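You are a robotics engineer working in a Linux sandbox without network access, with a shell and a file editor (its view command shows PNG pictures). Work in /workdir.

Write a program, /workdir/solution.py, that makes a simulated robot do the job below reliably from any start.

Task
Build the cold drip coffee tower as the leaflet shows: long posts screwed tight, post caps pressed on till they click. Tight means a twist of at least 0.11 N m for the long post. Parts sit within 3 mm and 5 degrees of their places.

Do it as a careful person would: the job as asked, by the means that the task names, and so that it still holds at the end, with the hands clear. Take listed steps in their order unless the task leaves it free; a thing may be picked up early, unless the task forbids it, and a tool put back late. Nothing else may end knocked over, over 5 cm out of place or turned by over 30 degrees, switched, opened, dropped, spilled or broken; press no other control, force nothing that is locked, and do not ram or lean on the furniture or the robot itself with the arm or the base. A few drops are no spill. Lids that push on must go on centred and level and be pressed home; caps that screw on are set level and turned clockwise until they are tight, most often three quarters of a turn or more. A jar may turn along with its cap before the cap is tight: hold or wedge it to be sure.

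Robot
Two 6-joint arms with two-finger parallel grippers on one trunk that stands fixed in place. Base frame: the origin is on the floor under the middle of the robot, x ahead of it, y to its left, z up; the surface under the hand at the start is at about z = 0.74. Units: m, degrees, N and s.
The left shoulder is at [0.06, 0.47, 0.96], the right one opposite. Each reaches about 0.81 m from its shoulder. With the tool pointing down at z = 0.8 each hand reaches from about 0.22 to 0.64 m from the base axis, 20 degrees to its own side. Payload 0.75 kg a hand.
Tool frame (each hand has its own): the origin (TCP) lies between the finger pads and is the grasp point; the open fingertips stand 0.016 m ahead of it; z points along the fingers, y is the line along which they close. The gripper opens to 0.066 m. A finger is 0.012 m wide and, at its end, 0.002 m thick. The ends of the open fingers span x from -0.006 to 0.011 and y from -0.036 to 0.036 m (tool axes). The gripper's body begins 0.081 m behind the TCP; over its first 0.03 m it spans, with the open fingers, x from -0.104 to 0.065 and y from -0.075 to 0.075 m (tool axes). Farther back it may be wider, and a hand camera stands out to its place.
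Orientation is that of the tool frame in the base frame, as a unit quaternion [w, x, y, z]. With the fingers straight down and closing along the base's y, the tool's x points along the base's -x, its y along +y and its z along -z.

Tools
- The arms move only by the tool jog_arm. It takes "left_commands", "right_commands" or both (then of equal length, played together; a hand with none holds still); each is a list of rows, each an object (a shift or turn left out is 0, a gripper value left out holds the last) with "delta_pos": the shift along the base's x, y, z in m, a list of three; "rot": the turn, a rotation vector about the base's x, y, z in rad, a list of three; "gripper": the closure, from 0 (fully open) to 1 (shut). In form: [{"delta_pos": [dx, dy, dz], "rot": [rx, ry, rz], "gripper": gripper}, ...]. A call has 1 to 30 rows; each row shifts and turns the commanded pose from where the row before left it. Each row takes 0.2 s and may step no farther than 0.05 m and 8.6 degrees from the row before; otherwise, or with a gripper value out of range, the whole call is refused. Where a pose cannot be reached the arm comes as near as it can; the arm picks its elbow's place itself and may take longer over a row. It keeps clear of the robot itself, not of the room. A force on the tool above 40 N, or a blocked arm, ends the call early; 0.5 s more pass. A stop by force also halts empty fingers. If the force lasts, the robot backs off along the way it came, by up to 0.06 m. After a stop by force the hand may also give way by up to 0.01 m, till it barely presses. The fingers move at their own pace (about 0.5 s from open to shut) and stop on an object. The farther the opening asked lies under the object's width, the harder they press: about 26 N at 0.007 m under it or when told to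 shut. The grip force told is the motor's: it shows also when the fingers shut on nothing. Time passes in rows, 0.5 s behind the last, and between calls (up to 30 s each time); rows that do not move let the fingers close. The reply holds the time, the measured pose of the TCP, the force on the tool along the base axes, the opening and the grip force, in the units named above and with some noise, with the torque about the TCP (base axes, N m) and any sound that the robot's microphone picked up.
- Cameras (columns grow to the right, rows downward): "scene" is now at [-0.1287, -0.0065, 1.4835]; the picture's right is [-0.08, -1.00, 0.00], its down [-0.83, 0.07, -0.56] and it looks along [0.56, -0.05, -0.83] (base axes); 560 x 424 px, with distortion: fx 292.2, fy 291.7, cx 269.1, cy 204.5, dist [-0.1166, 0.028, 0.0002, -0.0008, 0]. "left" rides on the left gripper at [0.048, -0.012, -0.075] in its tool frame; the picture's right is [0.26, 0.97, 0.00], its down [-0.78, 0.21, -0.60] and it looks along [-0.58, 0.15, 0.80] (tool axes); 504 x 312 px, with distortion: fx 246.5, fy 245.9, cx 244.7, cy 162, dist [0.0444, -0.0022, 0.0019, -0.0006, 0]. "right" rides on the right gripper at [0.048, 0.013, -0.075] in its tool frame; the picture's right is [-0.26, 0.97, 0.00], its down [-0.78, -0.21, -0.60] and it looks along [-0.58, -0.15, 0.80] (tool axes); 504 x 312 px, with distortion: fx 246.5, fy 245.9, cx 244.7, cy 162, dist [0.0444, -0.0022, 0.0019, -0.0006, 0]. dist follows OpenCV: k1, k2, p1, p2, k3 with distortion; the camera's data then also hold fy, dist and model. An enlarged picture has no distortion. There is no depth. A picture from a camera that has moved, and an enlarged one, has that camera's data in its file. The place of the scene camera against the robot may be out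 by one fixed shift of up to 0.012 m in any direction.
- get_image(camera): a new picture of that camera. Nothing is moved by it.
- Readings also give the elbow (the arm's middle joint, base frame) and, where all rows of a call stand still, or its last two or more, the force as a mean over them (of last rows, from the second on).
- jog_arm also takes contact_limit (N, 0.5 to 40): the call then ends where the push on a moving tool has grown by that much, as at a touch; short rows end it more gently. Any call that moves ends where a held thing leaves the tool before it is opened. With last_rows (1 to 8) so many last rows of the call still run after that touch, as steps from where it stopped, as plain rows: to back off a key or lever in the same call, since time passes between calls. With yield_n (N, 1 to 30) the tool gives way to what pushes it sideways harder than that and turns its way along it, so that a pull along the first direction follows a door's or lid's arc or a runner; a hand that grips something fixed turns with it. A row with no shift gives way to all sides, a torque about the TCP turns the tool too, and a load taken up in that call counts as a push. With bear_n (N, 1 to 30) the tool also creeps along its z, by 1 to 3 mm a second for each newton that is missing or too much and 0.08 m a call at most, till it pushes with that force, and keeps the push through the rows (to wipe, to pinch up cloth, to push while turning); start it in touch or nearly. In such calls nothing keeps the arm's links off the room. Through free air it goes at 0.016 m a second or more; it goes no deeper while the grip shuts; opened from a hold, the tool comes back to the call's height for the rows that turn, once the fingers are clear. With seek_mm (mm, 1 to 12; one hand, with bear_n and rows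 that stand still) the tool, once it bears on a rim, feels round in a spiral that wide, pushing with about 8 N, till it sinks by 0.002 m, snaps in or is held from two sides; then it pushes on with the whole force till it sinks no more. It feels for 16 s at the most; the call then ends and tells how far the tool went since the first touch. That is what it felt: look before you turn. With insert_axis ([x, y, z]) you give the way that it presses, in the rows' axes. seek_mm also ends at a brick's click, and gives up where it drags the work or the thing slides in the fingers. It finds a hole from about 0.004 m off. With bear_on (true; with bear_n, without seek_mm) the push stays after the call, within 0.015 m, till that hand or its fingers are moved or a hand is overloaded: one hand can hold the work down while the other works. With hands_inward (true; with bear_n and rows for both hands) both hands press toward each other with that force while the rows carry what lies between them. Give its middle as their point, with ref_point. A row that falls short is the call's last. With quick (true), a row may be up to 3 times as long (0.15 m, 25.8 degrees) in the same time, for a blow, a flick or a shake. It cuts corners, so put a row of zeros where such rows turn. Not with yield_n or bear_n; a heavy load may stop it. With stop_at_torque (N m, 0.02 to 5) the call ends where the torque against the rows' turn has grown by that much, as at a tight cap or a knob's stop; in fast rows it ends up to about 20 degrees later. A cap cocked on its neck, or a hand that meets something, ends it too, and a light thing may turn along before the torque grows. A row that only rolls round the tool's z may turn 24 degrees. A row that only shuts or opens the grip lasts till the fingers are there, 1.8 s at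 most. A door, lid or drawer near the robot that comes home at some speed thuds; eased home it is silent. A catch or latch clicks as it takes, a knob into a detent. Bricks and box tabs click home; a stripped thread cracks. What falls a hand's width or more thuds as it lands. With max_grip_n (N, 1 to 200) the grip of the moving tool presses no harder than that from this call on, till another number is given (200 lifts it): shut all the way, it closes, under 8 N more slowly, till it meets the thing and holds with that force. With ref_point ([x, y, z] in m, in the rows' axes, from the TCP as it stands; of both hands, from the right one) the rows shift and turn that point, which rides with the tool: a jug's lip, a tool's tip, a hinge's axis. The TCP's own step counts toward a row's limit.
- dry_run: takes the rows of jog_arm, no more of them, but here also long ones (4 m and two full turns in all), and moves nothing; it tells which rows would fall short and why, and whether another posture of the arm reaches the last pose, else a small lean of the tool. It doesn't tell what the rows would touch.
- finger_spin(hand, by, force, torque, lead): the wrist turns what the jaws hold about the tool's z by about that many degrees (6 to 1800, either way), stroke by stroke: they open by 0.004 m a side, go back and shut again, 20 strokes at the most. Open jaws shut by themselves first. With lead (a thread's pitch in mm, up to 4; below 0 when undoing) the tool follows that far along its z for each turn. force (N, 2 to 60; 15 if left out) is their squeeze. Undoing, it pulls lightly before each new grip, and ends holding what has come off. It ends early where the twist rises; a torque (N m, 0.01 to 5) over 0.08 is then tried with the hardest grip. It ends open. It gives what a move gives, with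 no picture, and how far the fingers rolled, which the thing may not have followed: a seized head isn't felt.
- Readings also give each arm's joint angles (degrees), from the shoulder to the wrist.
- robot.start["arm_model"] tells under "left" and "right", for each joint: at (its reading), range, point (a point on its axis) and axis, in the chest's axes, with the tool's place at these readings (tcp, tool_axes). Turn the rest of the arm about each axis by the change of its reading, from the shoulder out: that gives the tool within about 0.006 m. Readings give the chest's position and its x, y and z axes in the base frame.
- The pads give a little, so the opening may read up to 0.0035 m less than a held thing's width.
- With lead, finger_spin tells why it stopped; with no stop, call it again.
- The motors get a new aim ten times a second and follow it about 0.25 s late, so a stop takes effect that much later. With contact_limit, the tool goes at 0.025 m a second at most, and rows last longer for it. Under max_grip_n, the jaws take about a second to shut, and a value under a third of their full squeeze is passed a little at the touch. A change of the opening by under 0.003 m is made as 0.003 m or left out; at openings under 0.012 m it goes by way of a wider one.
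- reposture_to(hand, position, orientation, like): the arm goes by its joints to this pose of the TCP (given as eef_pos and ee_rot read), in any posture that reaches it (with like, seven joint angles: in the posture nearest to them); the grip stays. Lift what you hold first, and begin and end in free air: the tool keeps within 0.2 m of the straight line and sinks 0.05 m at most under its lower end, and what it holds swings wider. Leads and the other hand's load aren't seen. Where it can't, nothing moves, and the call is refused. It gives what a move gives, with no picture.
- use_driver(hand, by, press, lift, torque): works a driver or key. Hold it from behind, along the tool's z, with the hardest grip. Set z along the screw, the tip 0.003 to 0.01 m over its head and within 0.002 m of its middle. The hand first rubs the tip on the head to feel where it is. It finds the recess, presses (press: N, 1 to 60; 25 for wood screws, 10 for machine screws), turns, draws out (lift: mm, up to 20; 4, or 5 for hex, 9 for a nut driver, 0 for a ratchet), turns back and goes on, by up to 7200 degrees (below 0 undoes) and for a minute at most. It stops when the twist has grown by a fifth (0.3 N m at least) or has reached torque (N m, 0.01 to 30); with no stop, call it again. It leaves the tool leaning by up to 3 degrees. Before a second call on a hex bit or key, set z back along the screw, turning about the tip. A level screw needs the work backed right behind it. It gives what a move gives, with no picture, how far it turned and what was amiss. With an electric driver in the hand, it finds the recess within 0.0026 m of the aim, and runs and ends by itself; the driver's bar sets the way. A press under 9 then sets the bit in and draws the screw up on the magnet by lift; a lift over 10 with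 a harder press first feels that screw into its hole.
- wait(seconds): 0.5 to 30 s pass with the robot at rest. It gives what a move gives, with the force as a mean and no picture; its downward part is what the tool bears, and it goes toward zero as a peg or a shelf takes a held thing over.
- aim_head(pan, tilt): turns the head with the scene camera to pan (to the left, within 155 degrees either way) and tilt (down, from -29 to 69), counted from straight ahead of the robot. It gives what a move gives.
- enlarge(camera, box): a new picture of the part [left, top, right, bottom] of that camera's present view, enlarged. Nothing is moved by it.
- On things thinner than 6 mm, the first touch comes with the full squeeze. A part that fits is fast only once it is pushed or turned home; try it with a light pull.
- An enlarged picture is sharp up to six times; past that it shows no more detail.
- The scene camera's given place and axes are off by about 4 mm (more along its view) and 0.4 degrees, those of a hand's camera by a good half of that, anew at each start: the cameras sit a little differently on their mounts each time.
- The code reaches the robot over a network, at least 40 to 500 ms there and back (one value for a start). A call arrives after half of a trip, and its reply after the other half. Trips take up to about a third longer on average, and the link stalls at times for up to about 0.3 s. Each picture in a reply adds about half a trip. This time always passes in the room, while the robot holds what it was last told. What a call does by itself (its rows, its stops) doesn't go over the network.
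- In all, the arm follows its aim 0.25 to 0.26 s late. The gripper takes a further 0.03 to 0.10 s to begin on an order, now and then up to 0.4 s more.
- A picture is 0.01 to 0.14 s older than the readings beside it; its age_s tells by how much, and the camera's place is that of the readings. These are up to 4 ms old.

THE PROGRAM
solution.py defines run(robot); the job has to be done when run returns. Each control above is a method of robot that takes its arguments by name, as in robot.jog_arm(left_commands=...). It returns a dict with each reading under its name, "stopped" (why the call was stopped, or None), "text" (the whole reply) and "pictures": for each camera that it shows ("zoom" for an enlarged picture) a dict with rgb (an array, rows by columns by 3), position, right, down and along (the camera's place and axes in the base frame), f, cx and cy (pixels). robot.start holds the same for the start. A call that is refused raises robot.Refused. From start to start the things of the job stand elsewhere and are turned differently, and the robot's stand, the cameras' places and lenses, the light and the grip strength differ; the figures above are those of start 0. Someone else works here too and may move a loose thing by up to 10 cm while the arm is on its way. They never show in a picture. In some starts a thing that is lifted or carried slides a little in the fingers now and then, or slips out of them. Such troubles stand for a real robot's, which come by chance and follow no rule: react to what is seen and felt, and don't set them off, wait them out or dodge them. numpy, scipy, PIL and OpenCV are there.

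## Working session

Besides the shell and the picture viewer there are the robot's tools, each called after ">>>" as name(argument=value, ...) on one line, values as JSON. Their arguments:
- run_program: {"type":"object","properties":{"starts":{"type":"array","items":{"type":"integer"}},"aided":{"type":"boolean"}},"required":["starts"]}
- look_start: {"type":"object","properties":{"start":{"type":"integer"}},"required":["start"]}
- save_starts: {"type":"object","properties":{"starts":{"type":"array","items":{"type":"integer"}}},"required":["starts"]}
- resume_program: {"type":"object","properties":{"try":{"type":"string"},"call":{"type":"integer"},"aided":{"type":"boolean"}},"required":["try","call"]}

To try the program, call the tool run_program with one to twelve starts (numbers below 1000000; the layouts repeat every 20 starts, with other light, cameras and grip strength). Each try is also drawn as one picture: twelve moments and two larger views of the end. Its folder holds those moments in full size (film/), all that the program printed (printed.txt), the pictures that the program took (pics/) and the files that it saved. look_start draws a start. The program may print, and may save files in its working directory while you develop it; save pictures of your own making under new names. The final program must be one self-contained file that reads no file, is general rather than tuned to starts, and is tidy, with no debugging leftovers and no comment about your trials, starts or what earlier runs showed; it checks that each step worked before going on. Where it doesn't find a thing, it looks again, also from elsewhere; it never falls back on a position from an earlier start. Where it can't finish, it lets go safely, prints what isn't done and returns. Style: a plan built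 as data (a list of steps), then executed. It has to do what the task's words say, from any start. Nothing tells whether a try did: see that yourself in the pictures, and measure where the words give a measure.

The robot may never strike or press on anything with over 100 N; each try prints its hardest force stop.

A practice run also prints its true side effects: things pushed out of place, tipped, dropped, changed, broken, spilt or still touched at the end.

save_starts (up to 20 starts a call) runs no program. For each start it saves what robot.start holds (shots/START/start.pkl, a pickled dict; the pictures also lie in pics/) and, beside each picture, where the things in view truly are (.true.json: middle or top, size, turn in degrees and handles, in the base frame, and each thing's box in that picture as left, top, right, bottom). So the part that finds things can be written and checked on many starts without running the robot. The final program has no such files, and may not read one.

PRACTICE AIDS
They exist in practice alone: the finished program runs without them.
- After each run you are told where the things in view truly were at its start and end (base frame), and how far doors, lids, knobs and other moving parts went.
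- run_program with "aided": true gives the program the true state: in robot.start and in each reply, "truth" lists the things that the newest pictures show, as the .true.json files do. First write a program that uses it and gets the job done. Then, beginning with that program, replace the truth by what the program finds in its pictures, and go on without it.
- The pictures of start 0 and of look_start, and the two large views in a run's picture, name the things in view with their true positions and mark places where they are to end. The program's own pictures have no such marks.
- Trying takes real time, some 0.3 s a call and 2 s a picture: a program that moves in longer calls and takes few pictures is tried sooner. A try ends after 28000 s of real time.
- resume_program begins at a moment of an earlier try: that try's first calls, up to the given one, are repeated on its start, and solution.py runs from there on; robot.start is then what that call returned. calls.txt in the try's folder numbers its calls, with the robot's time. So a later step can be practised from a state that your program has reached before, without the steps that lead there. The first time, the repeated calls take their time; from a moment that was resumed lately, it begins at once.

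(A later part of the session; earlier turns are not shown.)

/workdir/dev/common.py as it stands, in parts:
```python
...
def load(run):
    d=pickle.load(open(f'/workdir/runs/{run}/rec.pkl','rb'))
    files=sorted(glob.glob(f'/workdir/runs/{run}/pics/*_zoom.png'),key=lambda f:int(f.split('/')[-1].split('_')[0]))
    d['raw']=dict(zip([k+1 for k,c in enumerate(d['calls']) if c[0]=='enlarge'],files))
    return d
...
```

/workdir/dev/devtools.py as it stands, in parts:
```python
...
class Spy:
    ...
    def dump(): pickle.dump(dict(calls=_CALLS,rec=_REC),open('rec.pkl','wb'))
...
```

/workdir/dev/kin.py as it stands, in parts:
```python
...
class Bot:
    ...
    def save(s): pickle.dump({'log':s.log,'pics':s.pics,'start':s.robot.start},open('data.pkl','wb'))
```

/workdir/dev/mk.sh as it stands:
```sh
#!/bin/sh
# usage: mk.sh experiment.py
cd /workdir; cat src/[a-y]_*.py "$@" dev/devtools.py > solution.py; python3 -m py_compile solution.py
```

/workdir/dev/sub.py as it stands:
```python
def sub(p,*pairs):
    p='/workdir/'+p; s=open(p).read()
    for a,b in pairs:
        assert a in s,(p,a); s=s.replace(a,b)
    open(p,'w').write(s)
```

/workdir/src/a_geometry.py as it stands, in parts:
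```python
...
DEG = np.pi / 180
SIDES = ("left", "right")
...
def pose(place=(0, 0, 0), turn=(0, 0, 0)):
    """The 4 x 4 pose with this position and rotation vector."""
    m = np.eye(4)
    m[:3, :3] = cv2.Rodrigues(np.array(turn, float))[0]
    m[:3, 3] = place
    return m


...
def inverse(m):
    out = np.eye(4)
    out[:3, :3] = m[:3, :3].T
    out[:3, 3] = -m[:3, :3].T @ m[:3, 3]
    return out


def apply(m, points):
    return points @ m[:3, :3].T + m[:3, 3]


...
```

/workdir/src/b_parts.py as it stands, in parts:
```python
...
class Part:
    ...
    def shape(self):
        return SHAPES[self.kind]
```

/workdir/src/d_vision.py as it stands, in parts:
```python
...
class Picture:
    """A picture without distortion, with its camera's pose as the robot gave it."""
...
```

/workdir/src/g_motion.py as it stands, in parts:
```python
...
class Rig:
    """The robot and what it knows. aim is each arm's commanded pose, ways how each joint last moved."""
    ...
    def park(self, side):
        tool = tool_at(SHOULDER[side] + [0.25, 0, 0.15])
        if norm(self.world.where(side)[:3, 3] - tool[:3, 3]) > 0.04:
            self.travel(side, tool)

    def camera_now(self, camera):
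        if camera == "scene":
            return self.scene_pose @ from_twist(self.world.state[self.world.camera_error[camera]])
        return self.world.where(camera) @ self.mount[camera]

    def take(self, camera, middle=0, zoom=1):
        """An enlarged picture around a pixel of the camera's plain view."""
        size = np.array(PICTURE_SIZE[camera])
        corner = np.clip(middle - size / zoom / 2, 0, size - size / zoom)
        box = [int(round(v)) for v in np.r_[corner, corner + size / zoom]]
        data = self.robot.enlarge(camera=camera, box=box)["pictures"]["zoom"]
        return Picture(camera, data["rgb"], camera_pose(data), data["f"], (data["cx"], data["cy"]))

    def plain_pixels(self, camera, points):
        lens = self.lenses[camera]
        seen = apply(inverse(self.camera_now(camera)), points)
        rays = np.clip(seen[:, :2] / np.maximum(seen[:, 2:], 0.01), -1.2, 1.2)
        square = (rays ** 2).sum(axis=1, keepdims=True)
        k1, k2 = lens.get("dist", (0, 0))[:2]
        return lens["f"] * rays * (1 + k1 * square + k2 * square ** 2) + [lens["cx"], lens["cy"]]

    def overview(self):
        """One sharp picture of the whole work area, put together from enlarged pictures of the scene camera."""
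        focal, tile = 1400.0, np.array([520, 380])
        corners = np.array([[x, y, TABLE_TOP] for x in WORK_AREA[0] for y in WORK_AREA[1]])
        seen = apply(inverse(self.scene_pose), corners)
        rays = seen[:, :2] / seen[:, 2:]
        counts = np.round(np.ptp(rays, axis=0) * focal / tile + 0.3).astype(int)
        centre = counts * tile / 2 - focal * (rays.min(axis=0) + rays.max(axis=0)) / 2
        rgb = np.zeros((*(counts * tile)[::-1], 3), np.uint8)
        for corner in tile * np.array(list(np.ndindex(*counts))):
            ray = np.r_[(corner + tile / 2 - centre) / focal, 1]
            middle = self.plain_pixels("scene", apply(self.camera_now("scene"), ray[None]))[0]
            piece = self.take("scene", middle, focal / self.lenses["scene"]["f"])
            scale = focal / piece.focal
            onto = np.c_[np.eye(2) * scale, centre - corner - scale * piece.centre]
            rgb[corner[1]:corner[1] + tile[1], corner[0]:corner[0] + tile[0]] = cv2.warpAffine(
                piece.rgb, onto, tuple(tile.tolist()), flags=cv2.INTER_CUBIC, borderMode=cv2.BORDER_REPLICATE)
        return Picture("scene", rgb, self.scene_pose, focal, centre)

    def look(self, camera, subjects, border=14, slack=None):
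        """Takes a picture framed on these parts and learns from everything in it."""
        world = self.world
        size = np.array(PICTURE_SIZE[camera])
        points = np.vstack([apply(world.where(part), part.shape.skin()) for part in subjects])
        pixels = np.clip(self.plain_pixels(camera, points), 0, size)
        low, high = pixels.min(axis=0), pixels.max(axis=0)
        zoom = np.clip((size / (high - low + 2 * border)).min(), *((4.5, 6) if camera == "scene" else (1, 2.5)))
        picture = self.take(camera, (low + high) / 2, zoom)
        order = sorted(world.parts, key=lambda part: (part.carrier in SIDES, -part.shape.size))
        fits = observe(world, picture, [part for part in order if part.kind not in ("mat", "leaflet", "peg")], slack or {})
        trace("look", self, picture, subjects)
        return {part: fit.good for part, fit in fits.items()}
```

View /workdir/pics/a.png

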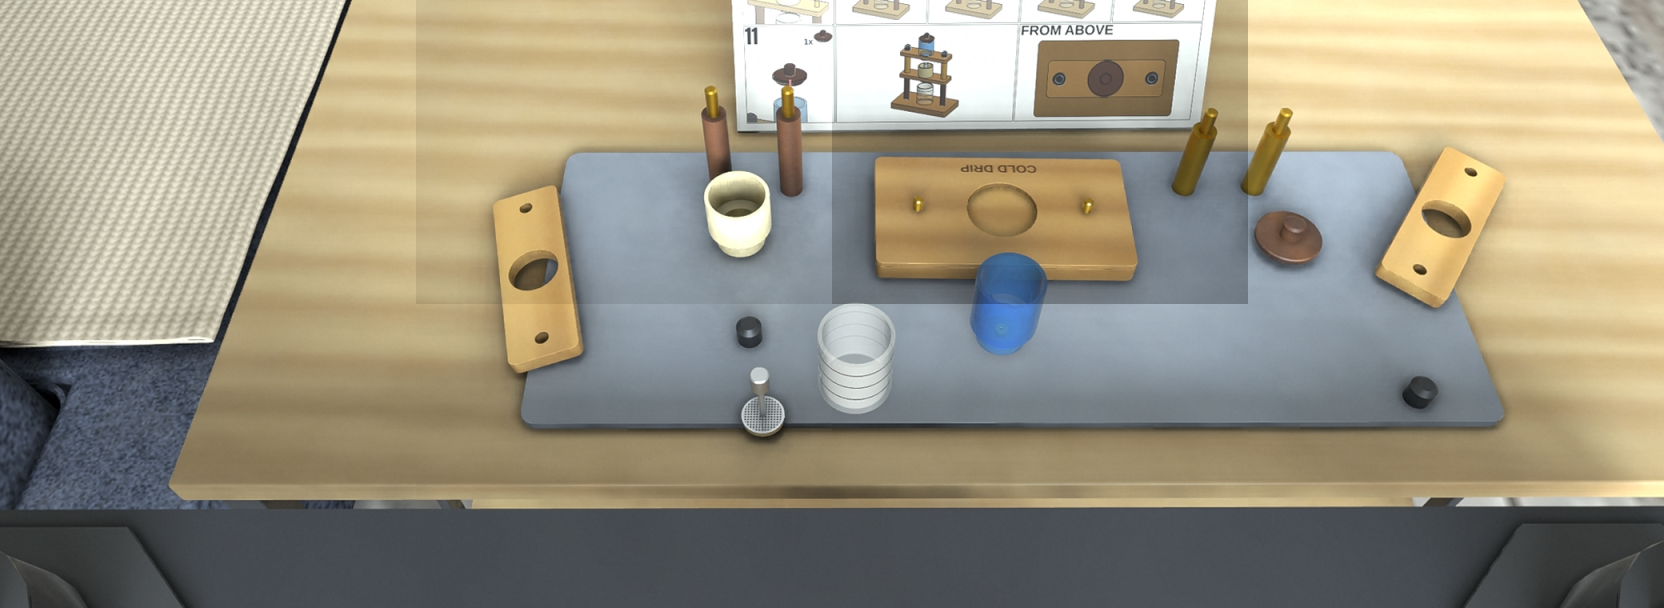

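```bash
cd /workdir; python3 - <<'E'
import json,glob
for k in range(10):
    t=json.load(open(f'shots/{k}/pics/000_scene.true.json'))['things']
    print(k,' '.join('%s(%.0f,%.0f,%.0f%s)'%(x['name'].replace('drip tower ','').replace('small ','').replace('tower ','').replace('wooden ','').replace('post cap','cap').replace('grey drying ','').replace('coffee ','').replace(' ','')[:6],x['centre'][0]*1e3,x['centre'][1]*1e3,x['centre'][2]*1e3,(' y%d'%x['yaw'] if x['size'][0]>.1 else '')+(' t%d'%x['tilt'] if x['tilt'] else '')) for x in sorted(t,key=lambda x:x['name'])))
import cv2,numpy as np
I=[cv2.resize(cv2.imread(f'shots/{k}/pics/000_scene.png')[50:290,60:480],None,fx=1.3,fy=1.3,interpolation=cv2.INTER_CUBIC) for k in range(9)]
cv2.imwrite('pics/a.png',np.vstack([np.hstack(I[i:i+3]) for i in range(0,9,3)]))
E
```

```text
0 leafle(634,22,873 y-90) base(418,-8,765 y-91) filter(372,233,776) mat(373,-7,749 y-91) longpo(471,161,806) longpo(472,221,806) cap(506,-16,757) cap(289,100,757) shortp(465,-179,794) shortp(464,-239,794) carafe(274,172,781) stemfi(255,281,779) shelf(406,370,753 y125 t5) shelf(332,-369,754 y-39) waterc(390,-161,784) lid(329,-251,762)
1 leafle(675,-137,873 y-91) base(456,-21,765 y-92) filter(514,327,776) mat(411,-20,749 y-92) longpo(511,147,806) longpo(514,207,806) cap(278,-89,757) cap(443,-192,757) shortp(499,-193,794) shortp(497,-253,794) carafe(412,141,781) stemfi(330,90,779) shelf(371,318,754 y165) shelf(399,-348,754 y-2) waterc(302,-158,784) lid(362,-263,762)
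2 leafle(700,-40,873 y-87) base(464,16,765 y-89) filter(429,178,776) mat(419,15,749 y-89) longpo(510,187,806) longpo(508,247,806) cap(371,-158,757) cap(466,251,757) shortp(518,-153,794) shortp(520,-213,794) carafe(300,27,781) stemfi(605,348,752 t99) shelf(361,392,753 y-137 t5) shelf(493,-328,754 y-68) waterc(338,-61,784) lid(437,-160,762)
3 leafle(690,-129,873 y-89) base(477,-146,765 y89) filter(463,71,776) mat(425,-140,749 y-90) longpo(520,30,806) longpo(520,90,806) cap(364,60,757) cap(308,-447,757) shortp(520,-310,794) shortp(520,-370,794) carafe(322,-22,781) stemfi(291,47,779) shelf(423,236,753 y-166 t8) shelf(475,-519,753 y144 t6) waterc(366,-137,784) lid(457,-383,762)
4 leafle(699,-33,873 y-86) base(459,-39,765 y-89) filter(418,119,776) mat(414,-40,749 y-89) longpo(505,133,806) longpo(503,193,806) cap(284,283,757) cap(472,-297,757) shortp(513,-207,794) shortp(515,-267,794) carafe(306,76,781) stemfi(343,-94,779) shelf(389,252,754 y-84) shelf(392,-422,753 y45 t5) waterc(351,-167,784) lid(380,-286,762)
5 leafle(685,-44,873 y-92) base(469,-46,765 y108) filter(349,245,776) mat(416,-26,749 y-91) longpo(514,142,806) longpo(515,202,806) cap(281,-84,757) cap(451,-225,757) shortp(507,-198,794) shortp(506,-258,794) carafe(378,134,781) stemfi(297,78,779) shelf(508,324,754 y98) shelf(375,-383,754 y-2) waterc(297,-164,784) lid(347,-278,762)
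6 leafle(638,-198,873 y-89) base(421,-185,765 y-89) filter(387,37,776) mat(376,-185,749 y-89) longpo(469,-14,806) longpo(468,46,806) cap(264,-278,757) cap(295,-193,757) shortp(472,-354,794) shortp(473,-414,794) carafe(283,-15,781) stemfi(312,-92,779) shelf(395,181,754 y-14) shelf(443,-523,754 y-25) waterc(265,-414,784) lid(402,-364,762)
7 base(504,-121,765 y87) filter(514,144,776) mat(480,-95,749 y-91) longpo(578,72,806) longpo(580,132,806) cap(406,57,757) cap(344,-50,757) shortp(571,-267,794) shortp(570,-327,794) carafe(374,-133,781) stemfi(422,138,779) shelf(572,284,752 y-178 t11) shelf(539,-469,754 y21 t8) waterc(353,-408,784) lid(462,-353,762)
8 leafle(699,8,873 y-94) base(463,-13,765 y-93) filter(428,194,776) mat(418,-11,749 y-93) longpo(521,155,806) longpo(524,215,806) cap(440,-171,757) cap(373,10,757) shortp(506,-185,794) shortp(503,-245,794) carafe(337,216,781) stemfi(361,94,779) shelf(499,365,753 y114 t5) shelf(417,-362,754 y173) waterc(306,-86,784) lid(356,-260,762)
9 leafle(700,74,873 y-98) base(443,-35,765 y-90) filter(308,155,776) mat(398,-36,749 y-90) longpo(491,135,806) longpo(491,195,806) cap(381,189,757) cap(327,265,757) shortp(494,-205,794) shortp(495,-265,794) carafe(305,65,781) stemfi(406,145,779) shelf(447,339,754 y100 t5) shelf(423,-394,754 y178) waterc(439,-290,784) lid(382,-205,762)
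```

View /workdir/pics/a.png

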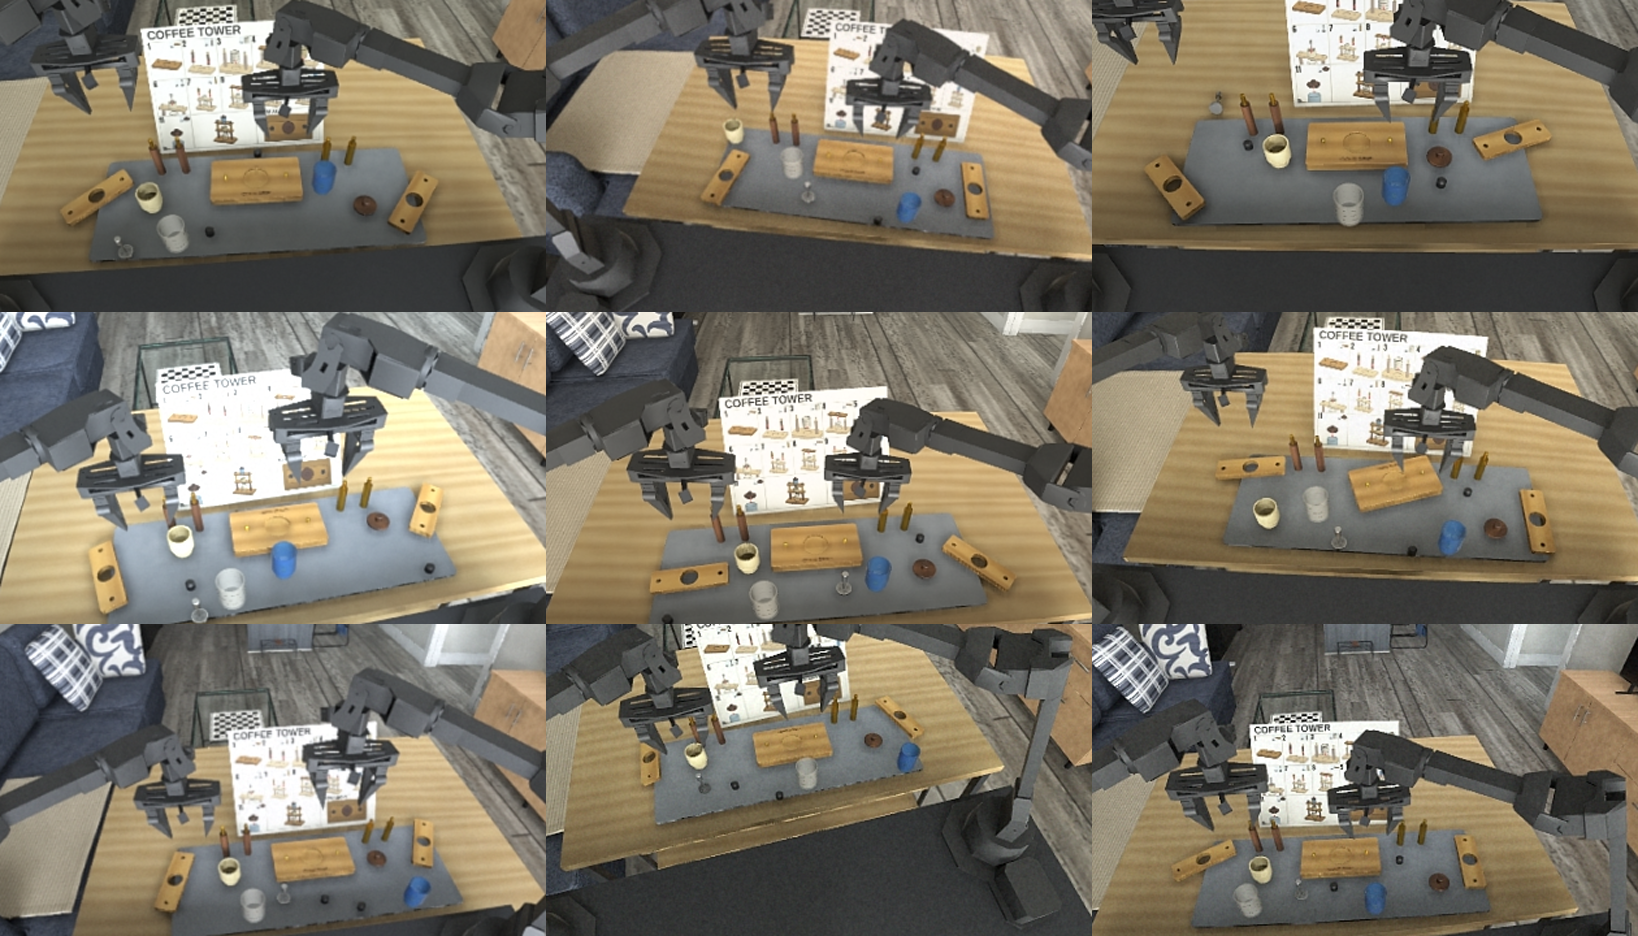

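```bash
cd /workdir; cp -r src src_bak_012; python3 - <<'E'
exec(open('dev/sub.py').read())
s=open('src/g_motion.py').read()
a=s.index('    def overview(self):'); b=s.index('    def look(self, camera')
s=s[:a]+'''    def overview(self, corners):
        """One sharp picture of the area between these corners, put together from enlarged pictures."""
        focal, tile = 1400.0, np.array([520, 380])
        seen = apply(inverse(self.scene_pose), corners)
        rays = seen[:, :2] / seen[:, 2:]
        counts = np.round(np.ptp(rays, axis=0) * focal / tile + 0.2).astype(int)
        centre = counts * tile / 2 - focal * (rays.min(axis=0) + rays.max(axis=0)) / 2
        size = tuple((counts * tile).tolist())
        rgb, painted = np.zeros((*size[::-1], 3), np.float32), np.zeros(size[::-1], bool)
        for middle in tile * (np.array(list(np.ndindex(*counts))) + 0.5):
            point = apply(self.camera_now("scene"), np.r_[(middle - centre) / focal, 1])
            piece = self.take("scene", self.plain_pixels("scene", point[None])[0], focal / self.lenses["scene"]["f"])
            scale = focal / piece.focal
            onto = np.c_[np.eye(2) * scale, centre - scale * piece.centre]
            layer = cv2.warpAffine(piece.rgb + np.float32(1), onto, size, flags=cv2.INTER_CUBIC,
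                                   borderMode=cv2.BORDER_REPLICATE).clip(1)
            inside = cv2.warpAffine(np.ones(piece.rgb.shape[:2], np.float32), onto, size) > 0.999
            if (inside & painted).any():
                layer *= np.median(rgb[inside & painted] / layer[inside & painted], axis=0)
            rgb[~painted] = layer[~painted]
            painted |= inside
        return Picture("scene", rgb, self.scene_pose, focal, centre)

'''+s[b:]
open('src/g_motion.py','w').write(s)
E
cat > dev/x4.py <<'E'
DOG=600
def run(robot):
    rig=Rig(robot); w=rig.world
    for side in SIDES: rig.park(side)
    pl=rig.take('scene')
    t=[t for t in robot.start['truth'] if 'mat' in t['name']][0]; m=pose([*t['centre'][:2],.748],[0,0,t['yaw']*DEG])
    pic=rig.overview(apply(m,np.array([[x,y,0] for x in (-.52,.52) for y in (-.19,.29)])))
    np.save('overview.npy',pic.rgb.astype(np.float16)); cv2.imwrite('overview.png',(pic.rgb*(120/np.median(pic.rgb))).clip(0,255).astype(np.uint8)[:,:,::-1])
    pickle.dump(dict(over=(pic.given,pic.focal,pic.centre),plain=(pl.rgb,pl.given,pl.focal,pl.centre),truth=robot.start['truth'],arms=(w.reading,w.joints,w.gap),mount=rig.mount,reply={k:v for k,v in rig.reply.items() if k!='pictures'}),open('overview.pkl','wb'))
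E
sh dev/mk.sh dev/x4.py
```

```text
(no output)
```

>>> run_program(starts=[0,1,2,3,4,5,6,7,8,9], aided=true)

```text
start 0: the program ran to its end; ended at 17 s after 13 calls; force stops 0; side effects: none; picture: runs/013_start0/film.png
truly, at the start (base frame, m): drip tower base middle [0.418, -0.008, 0.765], turned -91.0 degrees; small carafe middle [0.274, 0.172, 0.781], turned -13.0 degrees; short post middle [0.465, -0.179, 0.794], turned -91.0 degrees; tower shelf middle [0.406, 0.37, 0.753], turned 125.0 degrees; short post middle [0.464, -0.239, 0.794], turned -91.0 degrees; tower shelf middle [0.332, -0.369, 0.754], turned -39.0 degrees; filter cup middle [0.372, 0.233, 0.776], turned -91.0 degrees; stem filter middle [0.255, 0.281, 0.779], turned 75.0 degrees; water cup middle [0.39, -0.161, 0.784], turned -20.0 degrees; wooden lid middle [0.329, -0.251, 0.762], turned -91.0 degrees; long post middle [0.471, 0.161, 0.806], turned -91.0 degrees; post cap middle [0.506, -0.016, 0.757], turned 38.0 degrees; long post middle [0.472, 0.221, 0.806], turned -91.0 degrees; post cap middle [0.289, 0.1, 0.757], turned -165.0 degrees; grey drying mat middle [0.373, -0.007, 0.749], turned -91.0 degrees; coffee tower leaflet middle [0.634, 0.022, 0.873], turned -90.0 degrees
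truly, at the end (base frame, m): drip tower base middle [0.418, -0.008, 0.765], turned -91.0 degrees; small carafe middle [0.274, 0.172, 0.781], turned -13.0 degrees; short post middle [0.465, -0.179, 0.794], turned -91.0 degrees; tower shelf middle [0.406, 0.37, 0.753], turned 125.0 degrees; short post middle [0.464, -0.239, 0.794], turned -91.0 degrees; tower shelf middle [0.332, -0.369, 0.754], turned -39.0 degrees; filter cup middle [0.372, 0.233, 0.776], turned -91.0 degrees; stem filter middle [0.255, 0.281, 0.779], turned 75.0 degrees; water cup middle [0.39, -0.161, 0.784], turned -20.0 degrees; wooden lid middle [0.329, -0.251, 0.762], turned -91.0 degrees; long post middle [0.471, 0.161, 0.806], turned -91.0 degrees; post cap middle [0.506, -0.016, 0.757], turned 38.0 degrees; long post middle [0.472, 0.221, 0.806], turned -91.0 degrees; post cap middle [0.289, 0.1, 0.757], turned -165.0 degrees

start 1: the program ran to its end; ended at 14 s after 13 calls; force stops 0; side effects: none; picture: runs/013_start1/film.png
truly, at the start (base frame, m): drip tower base middle [0.456, -0.021, 0.765], turned -92.0 degrees; small carafe middle [0.412, 0.141, 0.781], turned -25.0 degrees; short post middle [0.499, -0.193, 0.794], turned -92.0 degrees; tower shelf middle [0.371, 0.318, 0.754], turned 165.0 degrees; short post middle [0.497, -0.253, 0.794], turned -92.0 degrees; tower shelf middle [0.399, -0.348, 0.754], turned -2.0 degrees; filter cup middle [0.514, 0.327, 0.776], turned -34.0 degrees; stem filter middle [0.33, 0.09, 0.779], turned 6.0 degrees; water cup middle [0.302, -0.158, 0.784], turned -38.0 degrees; wooden lid middle [0.362, -0.263, 0.762], turned -92.0 degrees; long post middle [0.511, 0.147, 0.806], turned -92.0 degrees; post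 cap middle [0.278, -0.089, 0.757], turned 44.0 degrees; long post middle [0.514, 0.207, 0.806], turned -92.0 degrees; post cap middle [0.443, -0.192, 0.757], turned -156.0 degrees; grey drying mat middle [0.411, -0.02, 0.749], turned -92.0 degrees; coffee tower leaflet middle [0.675, -0.137, 0.873], turned -91.0 degrees
truly, at the end (base frame, m): drip tower base middle [0.456, -0.021, 0.765], turned -92.0 degrees; small carafe middle [0.412, 0.141, 0.781], turned -25.0 degrees; short post middle [0.499, -0.193, 0.794], turned -92.0 degrees; tower shelf middle [0.371, 0.318, 0.754], turned 165.0 degrees; short post middle [0.497, -0.253, 0.794], turned -92.0 degrees; tower shelf middle [0.399, -0.348, 0.754], turned -2.0 degrees; filter cup middle [0.514, 0.327, 0.776], turned -34.0 degrees; stem filter middle [0.33, 0.09, 0.779], turned 6.0 degrees; water cup middle [0.302, -0.158, 0.784], turned -38.0 degrees; wooden lid middle [0.362, -0.263, 0.762], turned -92.0 degrees; long post middle [0.511, 0.147, 0.806], turned -92.0 degrees; post cap middle [0.278, -0.089, 0.757], turned 44.0 degrees; long post middle [0.514, 0.207, 0.806], turned -92.0 degrees; post cap middle [0.443, -0.192, 0.757], turned -156.0 degrees

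start 2: the program ran to its end; ended at 10 s after 13 calls; force stops 0; side effects: none; picture: runs/013_start2/film.png
truly, at the start (base frame, m): drip tower base middle [0.464, 0.016, 0.765], turned -89.0 degrees; small carafe middle [0.3, 0.027, 0.781], turned -81.0 degrees; short post middle [0.518, -0.153, 0.794], turned -89.0 degrees; tower shelf middle [0.361, 0.392, 0.753], turned -137.0 degrees; short post middle [0.52, -0.213, 0.794], turned -89.0 degrees; tower shelf middle [0.493, -0.328, 0.754], turned -68.0 degrees; filter cup middle [0.429, 0.178, 0.776], turned -175.0 degrees; stem filter middle [0.605, 0.348, 0.752], turned 98.0 degrees; water cup middle [0.338, -0.061, 0.784], turned 97.0 degrees; wooden lid middle [0.437, -0.16, 0.762], turned -29.0 degrees; long post middle [0.51, 0.187, 0.806], turned -89.0 degrees; post cap middle [0.371, -0.158, 0.757], turned -48.0 degrees; long post middle [0.508, 0.247, 0.806], turned -89.0 degrees; post cap middle [0.466, 0.251, 0.757], turned 18.0 degrees; grey drying mat middle [0.419, 0.015, 0.749], turned -89.0 degrees; coffee tower leaflet middle [0.7, -0.04, 0.873], turned -87.0 degrees
truly, at the end (base frame, m): drip tower base middle [0.464, 0.016, 0.765], turned -89.0 degrees; small carafe middle [0.3, 0.027, 0.781], turned -81.0 degrees; short post middle [0.518, -0.153, 0.794], turned -89.0 degrees; tower shelf middle [0.361, 0.392, 0.753], turned -137.0 degrees; short post middle [0.52, -0.213, 0.794], turned -89.0 degrees; tower shelf middle [0.493, -0.328, 0.754], turned -68.0 degrees; filter cup middle [0.429, 0.178, 0.776], turned -175.0 degrees; stem filter middle [0.605, 0.348, 0.752], turned 98.0 degrees; water cup middle [0.338, -0.061, 0.784], turned 97.0 degrees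; wooden lid middle [0.437, -0.16, 0.762], turned -29.0 degrees; long post middle [0.51, 0.187, 0.806], turned -89.0 degrees; post cap middle [0.371, -0.158, 0.757], turned -48.0 degrees; long post middle [0.508, 0.247, 0.806], turned -89.0 degrees; post cap middle [0.466, 0.251, 0.757], turned 18.0 degrees

start 3: the program ran to its end; ended at 17 s after 13 calls; force stops 0; side effects: none; picture: runs/013_start3/film.png
truly, at the start (base frame, m): drip tower base middle [0.477, -0.146, 0.765], turned 89.0 degrees; small carafe middle [0.322, -0.022, 0.781], turned 34.0 degrees; short post middle [0.52, -0.31, 0.794], turned -90.0 degrees; tower shelf middle [0.423, 0.236, 0.753], turned -166.0 degrees; short post middle [0.52, -0.37, 0.794], turned -90.0 degrees; tower shelf middle [0.475, -0.519, 0.753], turned 144.0 degrees; filter cup middle [0.463, 0.071, 0.776], turned -109.0 degrees; stem filter middle [0.291, 0.047, 0.779], turned 90.0 degrees; water cup middle [0.366, -0.137, 0.784], turned 44.0 degrees; wooden lid middle [0.457, -0.383, 0.762], turned -164.0 degrees; long post middle [0.52, 0.03, 0.806], turned -90.0 degrees; post cap middle [0.364, 0.06, 0.757], turned -137.0 degrees; long post middle [0.52, 0.09, 0.806], turned -90.0 degrees; post cap middle [0.308, -0.447, 0.757], turned -37.0 degrees; grey drying mat middle [0.425, -0.14, 0.749], turned -90.0 degrees; coffee tower leaflet middle [0.69, -0.129, 0.873], turned -89.0 degrees
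truly, at the end (base frame, m): drip tower base middle [0.477, -0.146, 0.765], turned 89.0 degrees; small carafe middle [0.322, -0.022, 0.781], turned 34.0 degrees; short post middle [0.52, -0.31, 0.794], turned -90.0 degrees; tower shelf middle [0.423, 0.236, 0.753], turned -166.0 degrees; short post middle [0.52, -0.37, 0.794], turned -90.0 degrees; tower shelf middle [0.475, -0.519, 0.753], turned 144.0 degrees; filter cup middle [0.463, 0.071, 0.776], turned -109.0 degrees; stem filter middle [0.291, 0.047, 0.779], turned 90.0 degrees; water cup middle [0.366, -0.137, 0.784], turned 44.0 degrees; wooden lid middle [0.457, -0.383, 0.762], turned -164.0 degrees; long post middle [0.52, 0.03, 0.806], turned -90.0 degrees; post cap middle [0.364, 0.06, 0.757], turned -137.0 degrees; long post middle [0.52, 0.09, 0.806], turned -90.0 degrees; post cap middle [0.308, -0.447, 0.757], turned -37.0 degrees

start 4: the program ran to its end; ended at 10 s after 13 calls; force stops 0; side effects: none; picture: runs/013_start4/film.png
truly, at the start (base frame, m): drip tower base middle [0.459, -0.039, 0.765], turned -89.0 degrees; small carafe middle [0.306, 0.076, 0.781], turned -73.0 degrees; short post middle [0.513, -0.207, 0.794], turned -89.0 degrees; tower shelf middle [0.389, 0.252, 0.754], turned -84.0 degrees; short post middle [0.515, -0.267, 0.794], turned -89.0 degrees; tower shelf middle [0.392, -0.422, 0.753], turned 45.0 degrees; filter cup middle [0.418, 0.119, 0.776], turned -99.0 degrees; stem filter middle [0.343, -0.094, 0.779], turned -36.0 degrees; water cup middle [0.351, -0.167, 0.784], turned -22.0 degrees; wooden lid middle [0.38, -0.286, 0.762], turned -89.0 degrees; long post middle [0.505, 0.133, 0.806], turned -89.0 degrees; post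 cap middle [0.284, 0.283, 0.757], turned 53.0 degrees; long post middle [0.503, 0.193, 0.806], turned -89.0 degrees; post cap middle [0.472, -0.297, 0.757], turned 7.0 degrees; grey drying mat middle [0.414, -0.04, 0.749], turned -89.0 degrees; coffee tower leaflet middle [0.699, -0.033, 0.873], turned -86.0 degrees
truly, at the end (base frame, m): drip tower base middle [0.459, -0.039, 0.765], turned -89.0 degrees; small carafe middle [0.306, 0.076, 0.781], turned -73.0 degrees; short post middle [0.513, -0.207, 0.794], turned -89.0 degrees; tower shelf middle [0.389, 0.252, 0.754], turned -84.0 degrees; short post middle [0.515, -0.267, 0.794], turned -89.0 degrees; tower shelf middle [0.392, -0.422, 0.753], turned 45.0 degrees; filter cup middle [0.418, 0.119, 0.776], turned -99.0 degrees; stem filter middle [0.343, -0.094, 0.779], turned -36.0 degrees; water cup middle [0.351, -0.167, 0.784], turned -22.0 degrees; wooden lid middle [0.38, -0.286, 0.762], turned -89.0 degrees; long post middle [0.505, 0.133, 0.806], turned -89.0 degrees; post cap middle [0.284, 0.283, 0.757], turned 53.0 degrees; long post middle [0.503, 0.193, 0.806], turned -89.0 degrees; post cap middle [0.472, -0.297, 0.757], turned 7.0 degrees

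start 5: the program ran to its end; ended at 11 s after 13 calls; force stops 0; side effects: none; picture: runs/013_start5/film.png
truly, at the start (base frame, m): drip tower base middle [0.469, -0.046, 0.765], turned 108.0 degrees; small carafe middle [0.378, 0.134, 0.781], turned -173.0 degrees; short post middle [0.507, -0.198, 0.794], turned -91.0 degrees; tower shelf middle [0.508, 0.324, 0.754], turned 98.0 degrees; short post middle [0.506, -0.258, 0.794], turned -91.0 degrees; tower shelf middle [0.375, -0.383, 0.754], turned -2.0 degrees; filter cup middle [0.349, 0.245, 0.776], turned -105.0 degrees; stem filter middle [0.297, 0.078, 0.779], turned 158.0 degrees; water cup middle [0.297, -0.164, 0.784], turned 105.0 degrees; wooden lid middle [0.347, -0.278, 0.762], turned -39.0 degrees; long post middle [0.514, 0.142, 0.806], turned -91.0 degrees; post cap middle [0.281, -0.084, 0.757], turned -31.0 degrees; long post middle [0.515, 0.202, 0.806], turned -91.0 degrees; post cap middle [0.451, -0.225, 0.757], turned 111.0 degrees; grey drying mat middle [0.416, -0.026, 0.749], turned -91.0 degrees; coffee tower leaflet middle [0.685, -0.044, 0.873], turned -92.0 degrees
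truly, at the end (base frame, m): drip tower base middle [0.469, -0.046, 0.765], turned 108.0 degrees; small carafe middle [0.378, 0.134, 0.781], turned -173.0 degrees; short post middle [0.507, -0.198, 0.794], turned -91.0 degrees; tower shelf middle [0.508, 0.324, 0.754], turned 98.0 degrees; short post middle [0.506, -0.258, 0.794], turned -91.0 degrees; tower shelf middle [0.375, -0.383, 0.754], turned -2.0 degrees; filter cup middle [0.349, 0.245, 0.776], turned -105.0 degrees; stem filter middle [0.297, 0.078, 0.779], turned 158.0 degrees; water cup middle [0.297, -0.164, 0.784], turned 105.0 degrees; wooden lid middle [0.347, -0.278, 0.762], turned -39.0 degrees; long post middle [0.514, 0.142, 0.806], turned -91.0 degrees; post cap middle [0.281, -0.084, 0.757], turned -31.0 degrees; long post middle [0.515, 0.202, 0.806], turned -91.0 degrees; post cap middle [0.451, -0.225, 0.757], turned 111.0 degrees

start 6: the program ran to its end; ended at 11 s after 13 calls; force stops 0; side effects: none; picture: runs/013_start6/film.png
truly, at the start (base frame, m): drip tower base middle [0.421, -0.185, 0.765], turned -89.0 degrees; small carafe middle [0.283, -0.015, 0.781], turned -53.0 degrees; short post middle [0.472, -0.354, 0.794], turned -89.0 degrees; tower shelf middle [0.395, 0.181, 0.754], turned -14.0 degrees; short post middle [0.473, -0.414, 0.794], turned -89.0 degrees; tower shelf middle [0.443, -0.523, 0.754], turned -25.0 degrees; filter cup middle [0.387, 0.037, 0.776], turned 61.0 degrees; stem filter middle [0.312, -0.092, 0.779], turned 71.0 degrees; water cup middle [0.265, -0.414, 0.784], turned 133.0 degrees; wooden lid middle [0.402, -0.364, 0.762], turned -152.0 degrees; long post middle [0.469, -0.014, 0.806], turned -89.0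 degrees; post cap middle [0.264, -0.278, 0.757], turned -135.0 degrees; long post middle [0.468, 0.046, 0.806], turned -89.0 degrees; post cap middle [0.295, -0.193, 0.757], turned -69.0 degrees; grey drying mat middle [0.376, -0.185, 0.749], turned -89.0 degrees; coffee tower leaflet middle [0.638, -0.198, 0.873], turned -89.0 degrees
truly, at the end (base frame, m): drip tower base middle [0.421, -0.185, 0.765], turned -89.0 degrees; small carafe middle [0.283, -0.015, 0.781], turned -53.0 degrees; short post middle [0.472, -0.354, 0.794], turned -89.0 degrees; tower shelf middle [0.395, 0.181, 0.754], turned -14.0 degrees; short post middle [0.473, -0.414, 0.794], turned -89.0 degrees; tower shelf middle [0.443, -0.523, 0.754], turned -25.0 degrees; filter cup middle [0.387, 0.037, 0.776], turned 61.0 degrees; stem filter middle [0.312, -0.092, 0.779], turned 71.0 degrees; water cup middle [0.265, -0.414, 0.784], turned 133.0 degrees; wooden lid middle [0.402, -0.364, 0.762], turned -152.0 degrees; long post middle [0.469, -0.014, 0.806], turned -89.0 degrees; post cap middle [0.264, -0.278, 0.757], turned -135.0 degrees; long post middle [0.468, 0.046, 0.806], turned -89.0 degrees; post cap middle [0.295, -0.193, 0.757], turned -69.0 degrees

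start 7: the program ran to its end; ended at 10 s after 13 calls; force stops 0; side effects: none; picture: runs/013_start7/film.png
truly, at the start (base frame, m): drip tower base middle [0.504, -0.121, 0.765], turned 87.0 degrees; small carafe middle [0.374, -0.133, 0.781], turned -3.0 degrees; short post middle [0.571, -0.267, 0.794], turned -91.0 degrees; tower shelf middle [0.572, 0.284, 0.752], turned -178.0 degrees; short post middle [0.57, -0.327, 0.794], turned -91.0 degrees; tower shelf middle [0.539, -0.469, 0.754], turned 21.0 degrees; filter cup middle [0.514, 0.144, 0.776], turned 115.0 degrees; stem filter middle [0.422, 0.138, 0.779], turned 94.0 degrees; water cup middle [0.353, -0.408, 0.784], turned 92.0 degrees; wooden lid middle [0.462, -0.353, 0.762], turned -3.0 degrees; long post middle [0.578, 0.072, 0.806], turned -91.0 degrees; post cap middle [0.406, 0.057, 0.757], turned 103.0 degrees; long post middle [0.58, 0.132, 0.806], turned -91.0 degrees; post cap middle [0.344, -0.05, 0.757], turned 60.0 degrees; grey drying mat middle [0.48, -0.095, 0.749], turned -91.0 degrees
truly, at the end (base frame, m): drip tower base middle [0.504, -0.121, 0.765], turned 87.0 degrees; small carafe middle [0.374, -0.133, 0.781], turned -3.0 degrees; short post middle [0.571, -0.267, 0.794], turned -91.0 degrees; tower shelf middle [0.572, 0.284, 0.752], turned -178.0 degrees; short post middle [0.57, -0.327, 0.794], turned -91.0 degrees; tower shelf middle [0.539, -0.469, 0.754], turned 21.0 degrees; filter cup middle [0.514, 0.144, 0.776], turned 115.0 degrees; stem filter middle [0.422, 0.138, 0.779], turned 94.0 degrees; water cup middle [0.353, -0.408, 0.784], turned 92.0 degrees; wooden lid middle [0.462, -0.353, 0.762], turned -3.0 degrees; long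 post middle [0.578, 0.072, 0.806], turned -91.0 degrees; post cap middle [0.406, 0.057, 0.757], turned 103.0 degrees; long post middle [0.58, 0.132, 0.806], turned -91.0 degrees; post cap middle [0.344, -0.05, 0.757], turned 60.0 degrees

start 8: the program ran to its end; ended at 10 s after 13 calls; force stops 0; side effects: none; picture: runs/013_start8/film.png
truly, at the start (base frame, m): drip tower base middle [0.463, -0.013, 0.765], turned -93.0 degrees; small carafe middle [0.337, 0.216, 0.781], turned 105.0 degrees; short post middle [0.506, -0.185, 0.794], turned -93.0 degrees; tower shelf middle [0.499, 0.365, 0.753], turned 114.0 degrees; short post middle [0.503, -0.245, 0.794], turned -93.0 degrees; tower shelf middle [0.417, -0.362, 0.754], turned 173.0 degrees; filter cup middle [0.428, 0.194, 0.776], turned -106.0 degrees; stem filter middle [0.361, 0.094, 0.779], turned -66.0 degrees; water cup middle [0.306, -0.086, 0.784], turned -52.0 degrees; wooden lid middle [0.356, -0.26, 0.762], turned 155.0 degrees; long post middle [0.521, 0.155, 0.806], turned -93.0 degrees; post cap middle [0.44, -0.171, 0.757], turned 74.0 degrees; long post middle [0.524, 0.215, 0.806], turned -93.0 degrees; post cap middle [0.373, 0.01, 0.757], turned 48.0 degrees; grey drying mat middle [0.418, -0.011, 0.749], turned -93.0 degrees; coffee tower leaflet middle [0.699, 0.008, 0.873], turned -94.0 degrees
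truly, at the end (base frame, m): drip tower base middle [0.463, -0.013, 0.765], turned -93.0 degrees; small carafe middle [0.337, 0.216, 0.781], turned 105.0 degrees; short post middle [0.506, -0.185, 0.794], turned -93.0 degrees; tower shelf middle [0.499, 0.365, 0.753], turned 114.0 degrees; short post middle [0.503, -0.245, 0.794], turned -93.0 degrees; tower shelf middle [0.417, -0.362, 0.754], turned 173.0 degrees; filter cup middle [0.428, 0.194, 0.776], turned -106.0 degrees; stem filter middle [0.361, 0.094, 0.779], turned -66.0 degrees; water cup middle [0.306, -0.086, 0.784], turned -52.0 degrees; wooden lid middle [0.356, -0.26, 0.762], turned 155.0 degrees; long post middle [0.521, 0.155, 0.806], turned -93.0 degrees; post cap middle [0.44, -0.171, 0.757], turned 74.0 degrees; long post middle [0.524, 0.215, 0.806], turned -93.0 degrees; post cap middle [0.373, 0.01, 0.757], turned 48.0 degrees

start 9: the program ran to its end; ended at 12 s after 13 calls; force stops 0; side effects: none; picture: runs/013_start9/film.png
truly, at the start (base frame, m): drip tower base middle [0.443, -0.035, 0.765], turned -90.0 degrees; small carafe middle [0.305, 0.065, 0.781], turned -114.0 degrees; short post middle [0.494, -0.205, 0.794], turned -90.0 degrees; tower shelf middle [0.447, 0.339, 0.754], turned 100.0 degrees; short post middle [0.495, -0.265, 0.794], turned -90.0 degrees; tower shelf middle [0.423, -0.394, 0.754], turned 178.0 degrees; filter cup middle [0.308, 0.155, 0.776], turned 100.0 degrees; stem filter middle [0.406, 0.145, 0.779], turned 5.0 degrees; water cup middle [0.439, -0.29, 0.784], turned 0.0 degrees; wooden lid middle [0.382, -0.205, 0.762], turned 140.0 degrees; long post middle [0.491, 0.135, 0.806], turned -90.0 degrees; post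 cap middle [0.381, 0.189, 0.757], turned 108.0 degrees; long post middle [0.491, 0.195, 0.806], turned -90.0 degrees; post cap middle [0.327, 0.265, 0.757], turned -146.0 degrees; grey drying mat middle [0.398, -0.036, 0.749], turned -90.0 degrees; coffee tower leaflet middle [0.7, 0.074, 0.873], turned -98.0 degrees
truly, at the end (base frame, m): drip tower base middle [0.443, -0.035, 0.765], turned -90.0 degrees; small carafe middle [0.305, 0.065, 0.781], turned -114.0 degrees; short post middle [0.494, -0.205, 0.794], turned -90.0 degrees; tower shelf middle [0.447, 0.339, 0.754], turned 100.0 degrees; short post middle [0.495, -0.265, 0.794], turned -90.0 degrees; tower shelf middle [0.423, -0.394, 0.754], turned 178.0 degrees; filter cup middle [0.308, 0.155, 0.776], turned 100.0 degrees; stem filter middle [0.406, 0.145, 0.779], turned 5.0 degrees; water cup middle [0.439, -0.29, 0.784], turned 0.0 degrees; wooden lid middle [0.382, -0.205, 0.762], turned 140.0 degrees; long post middle [0.491, 0.135, 0.806], turned -90.0 degrees; post cap middle [0.381, 0.189, 0.757], turned 108.0 degrees; long post middle [0.491, 0.195, 0.806], turned -90.0 degrees; post cap middle [0.327, 0.265, 0.757], turned -146.0 degrees
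```

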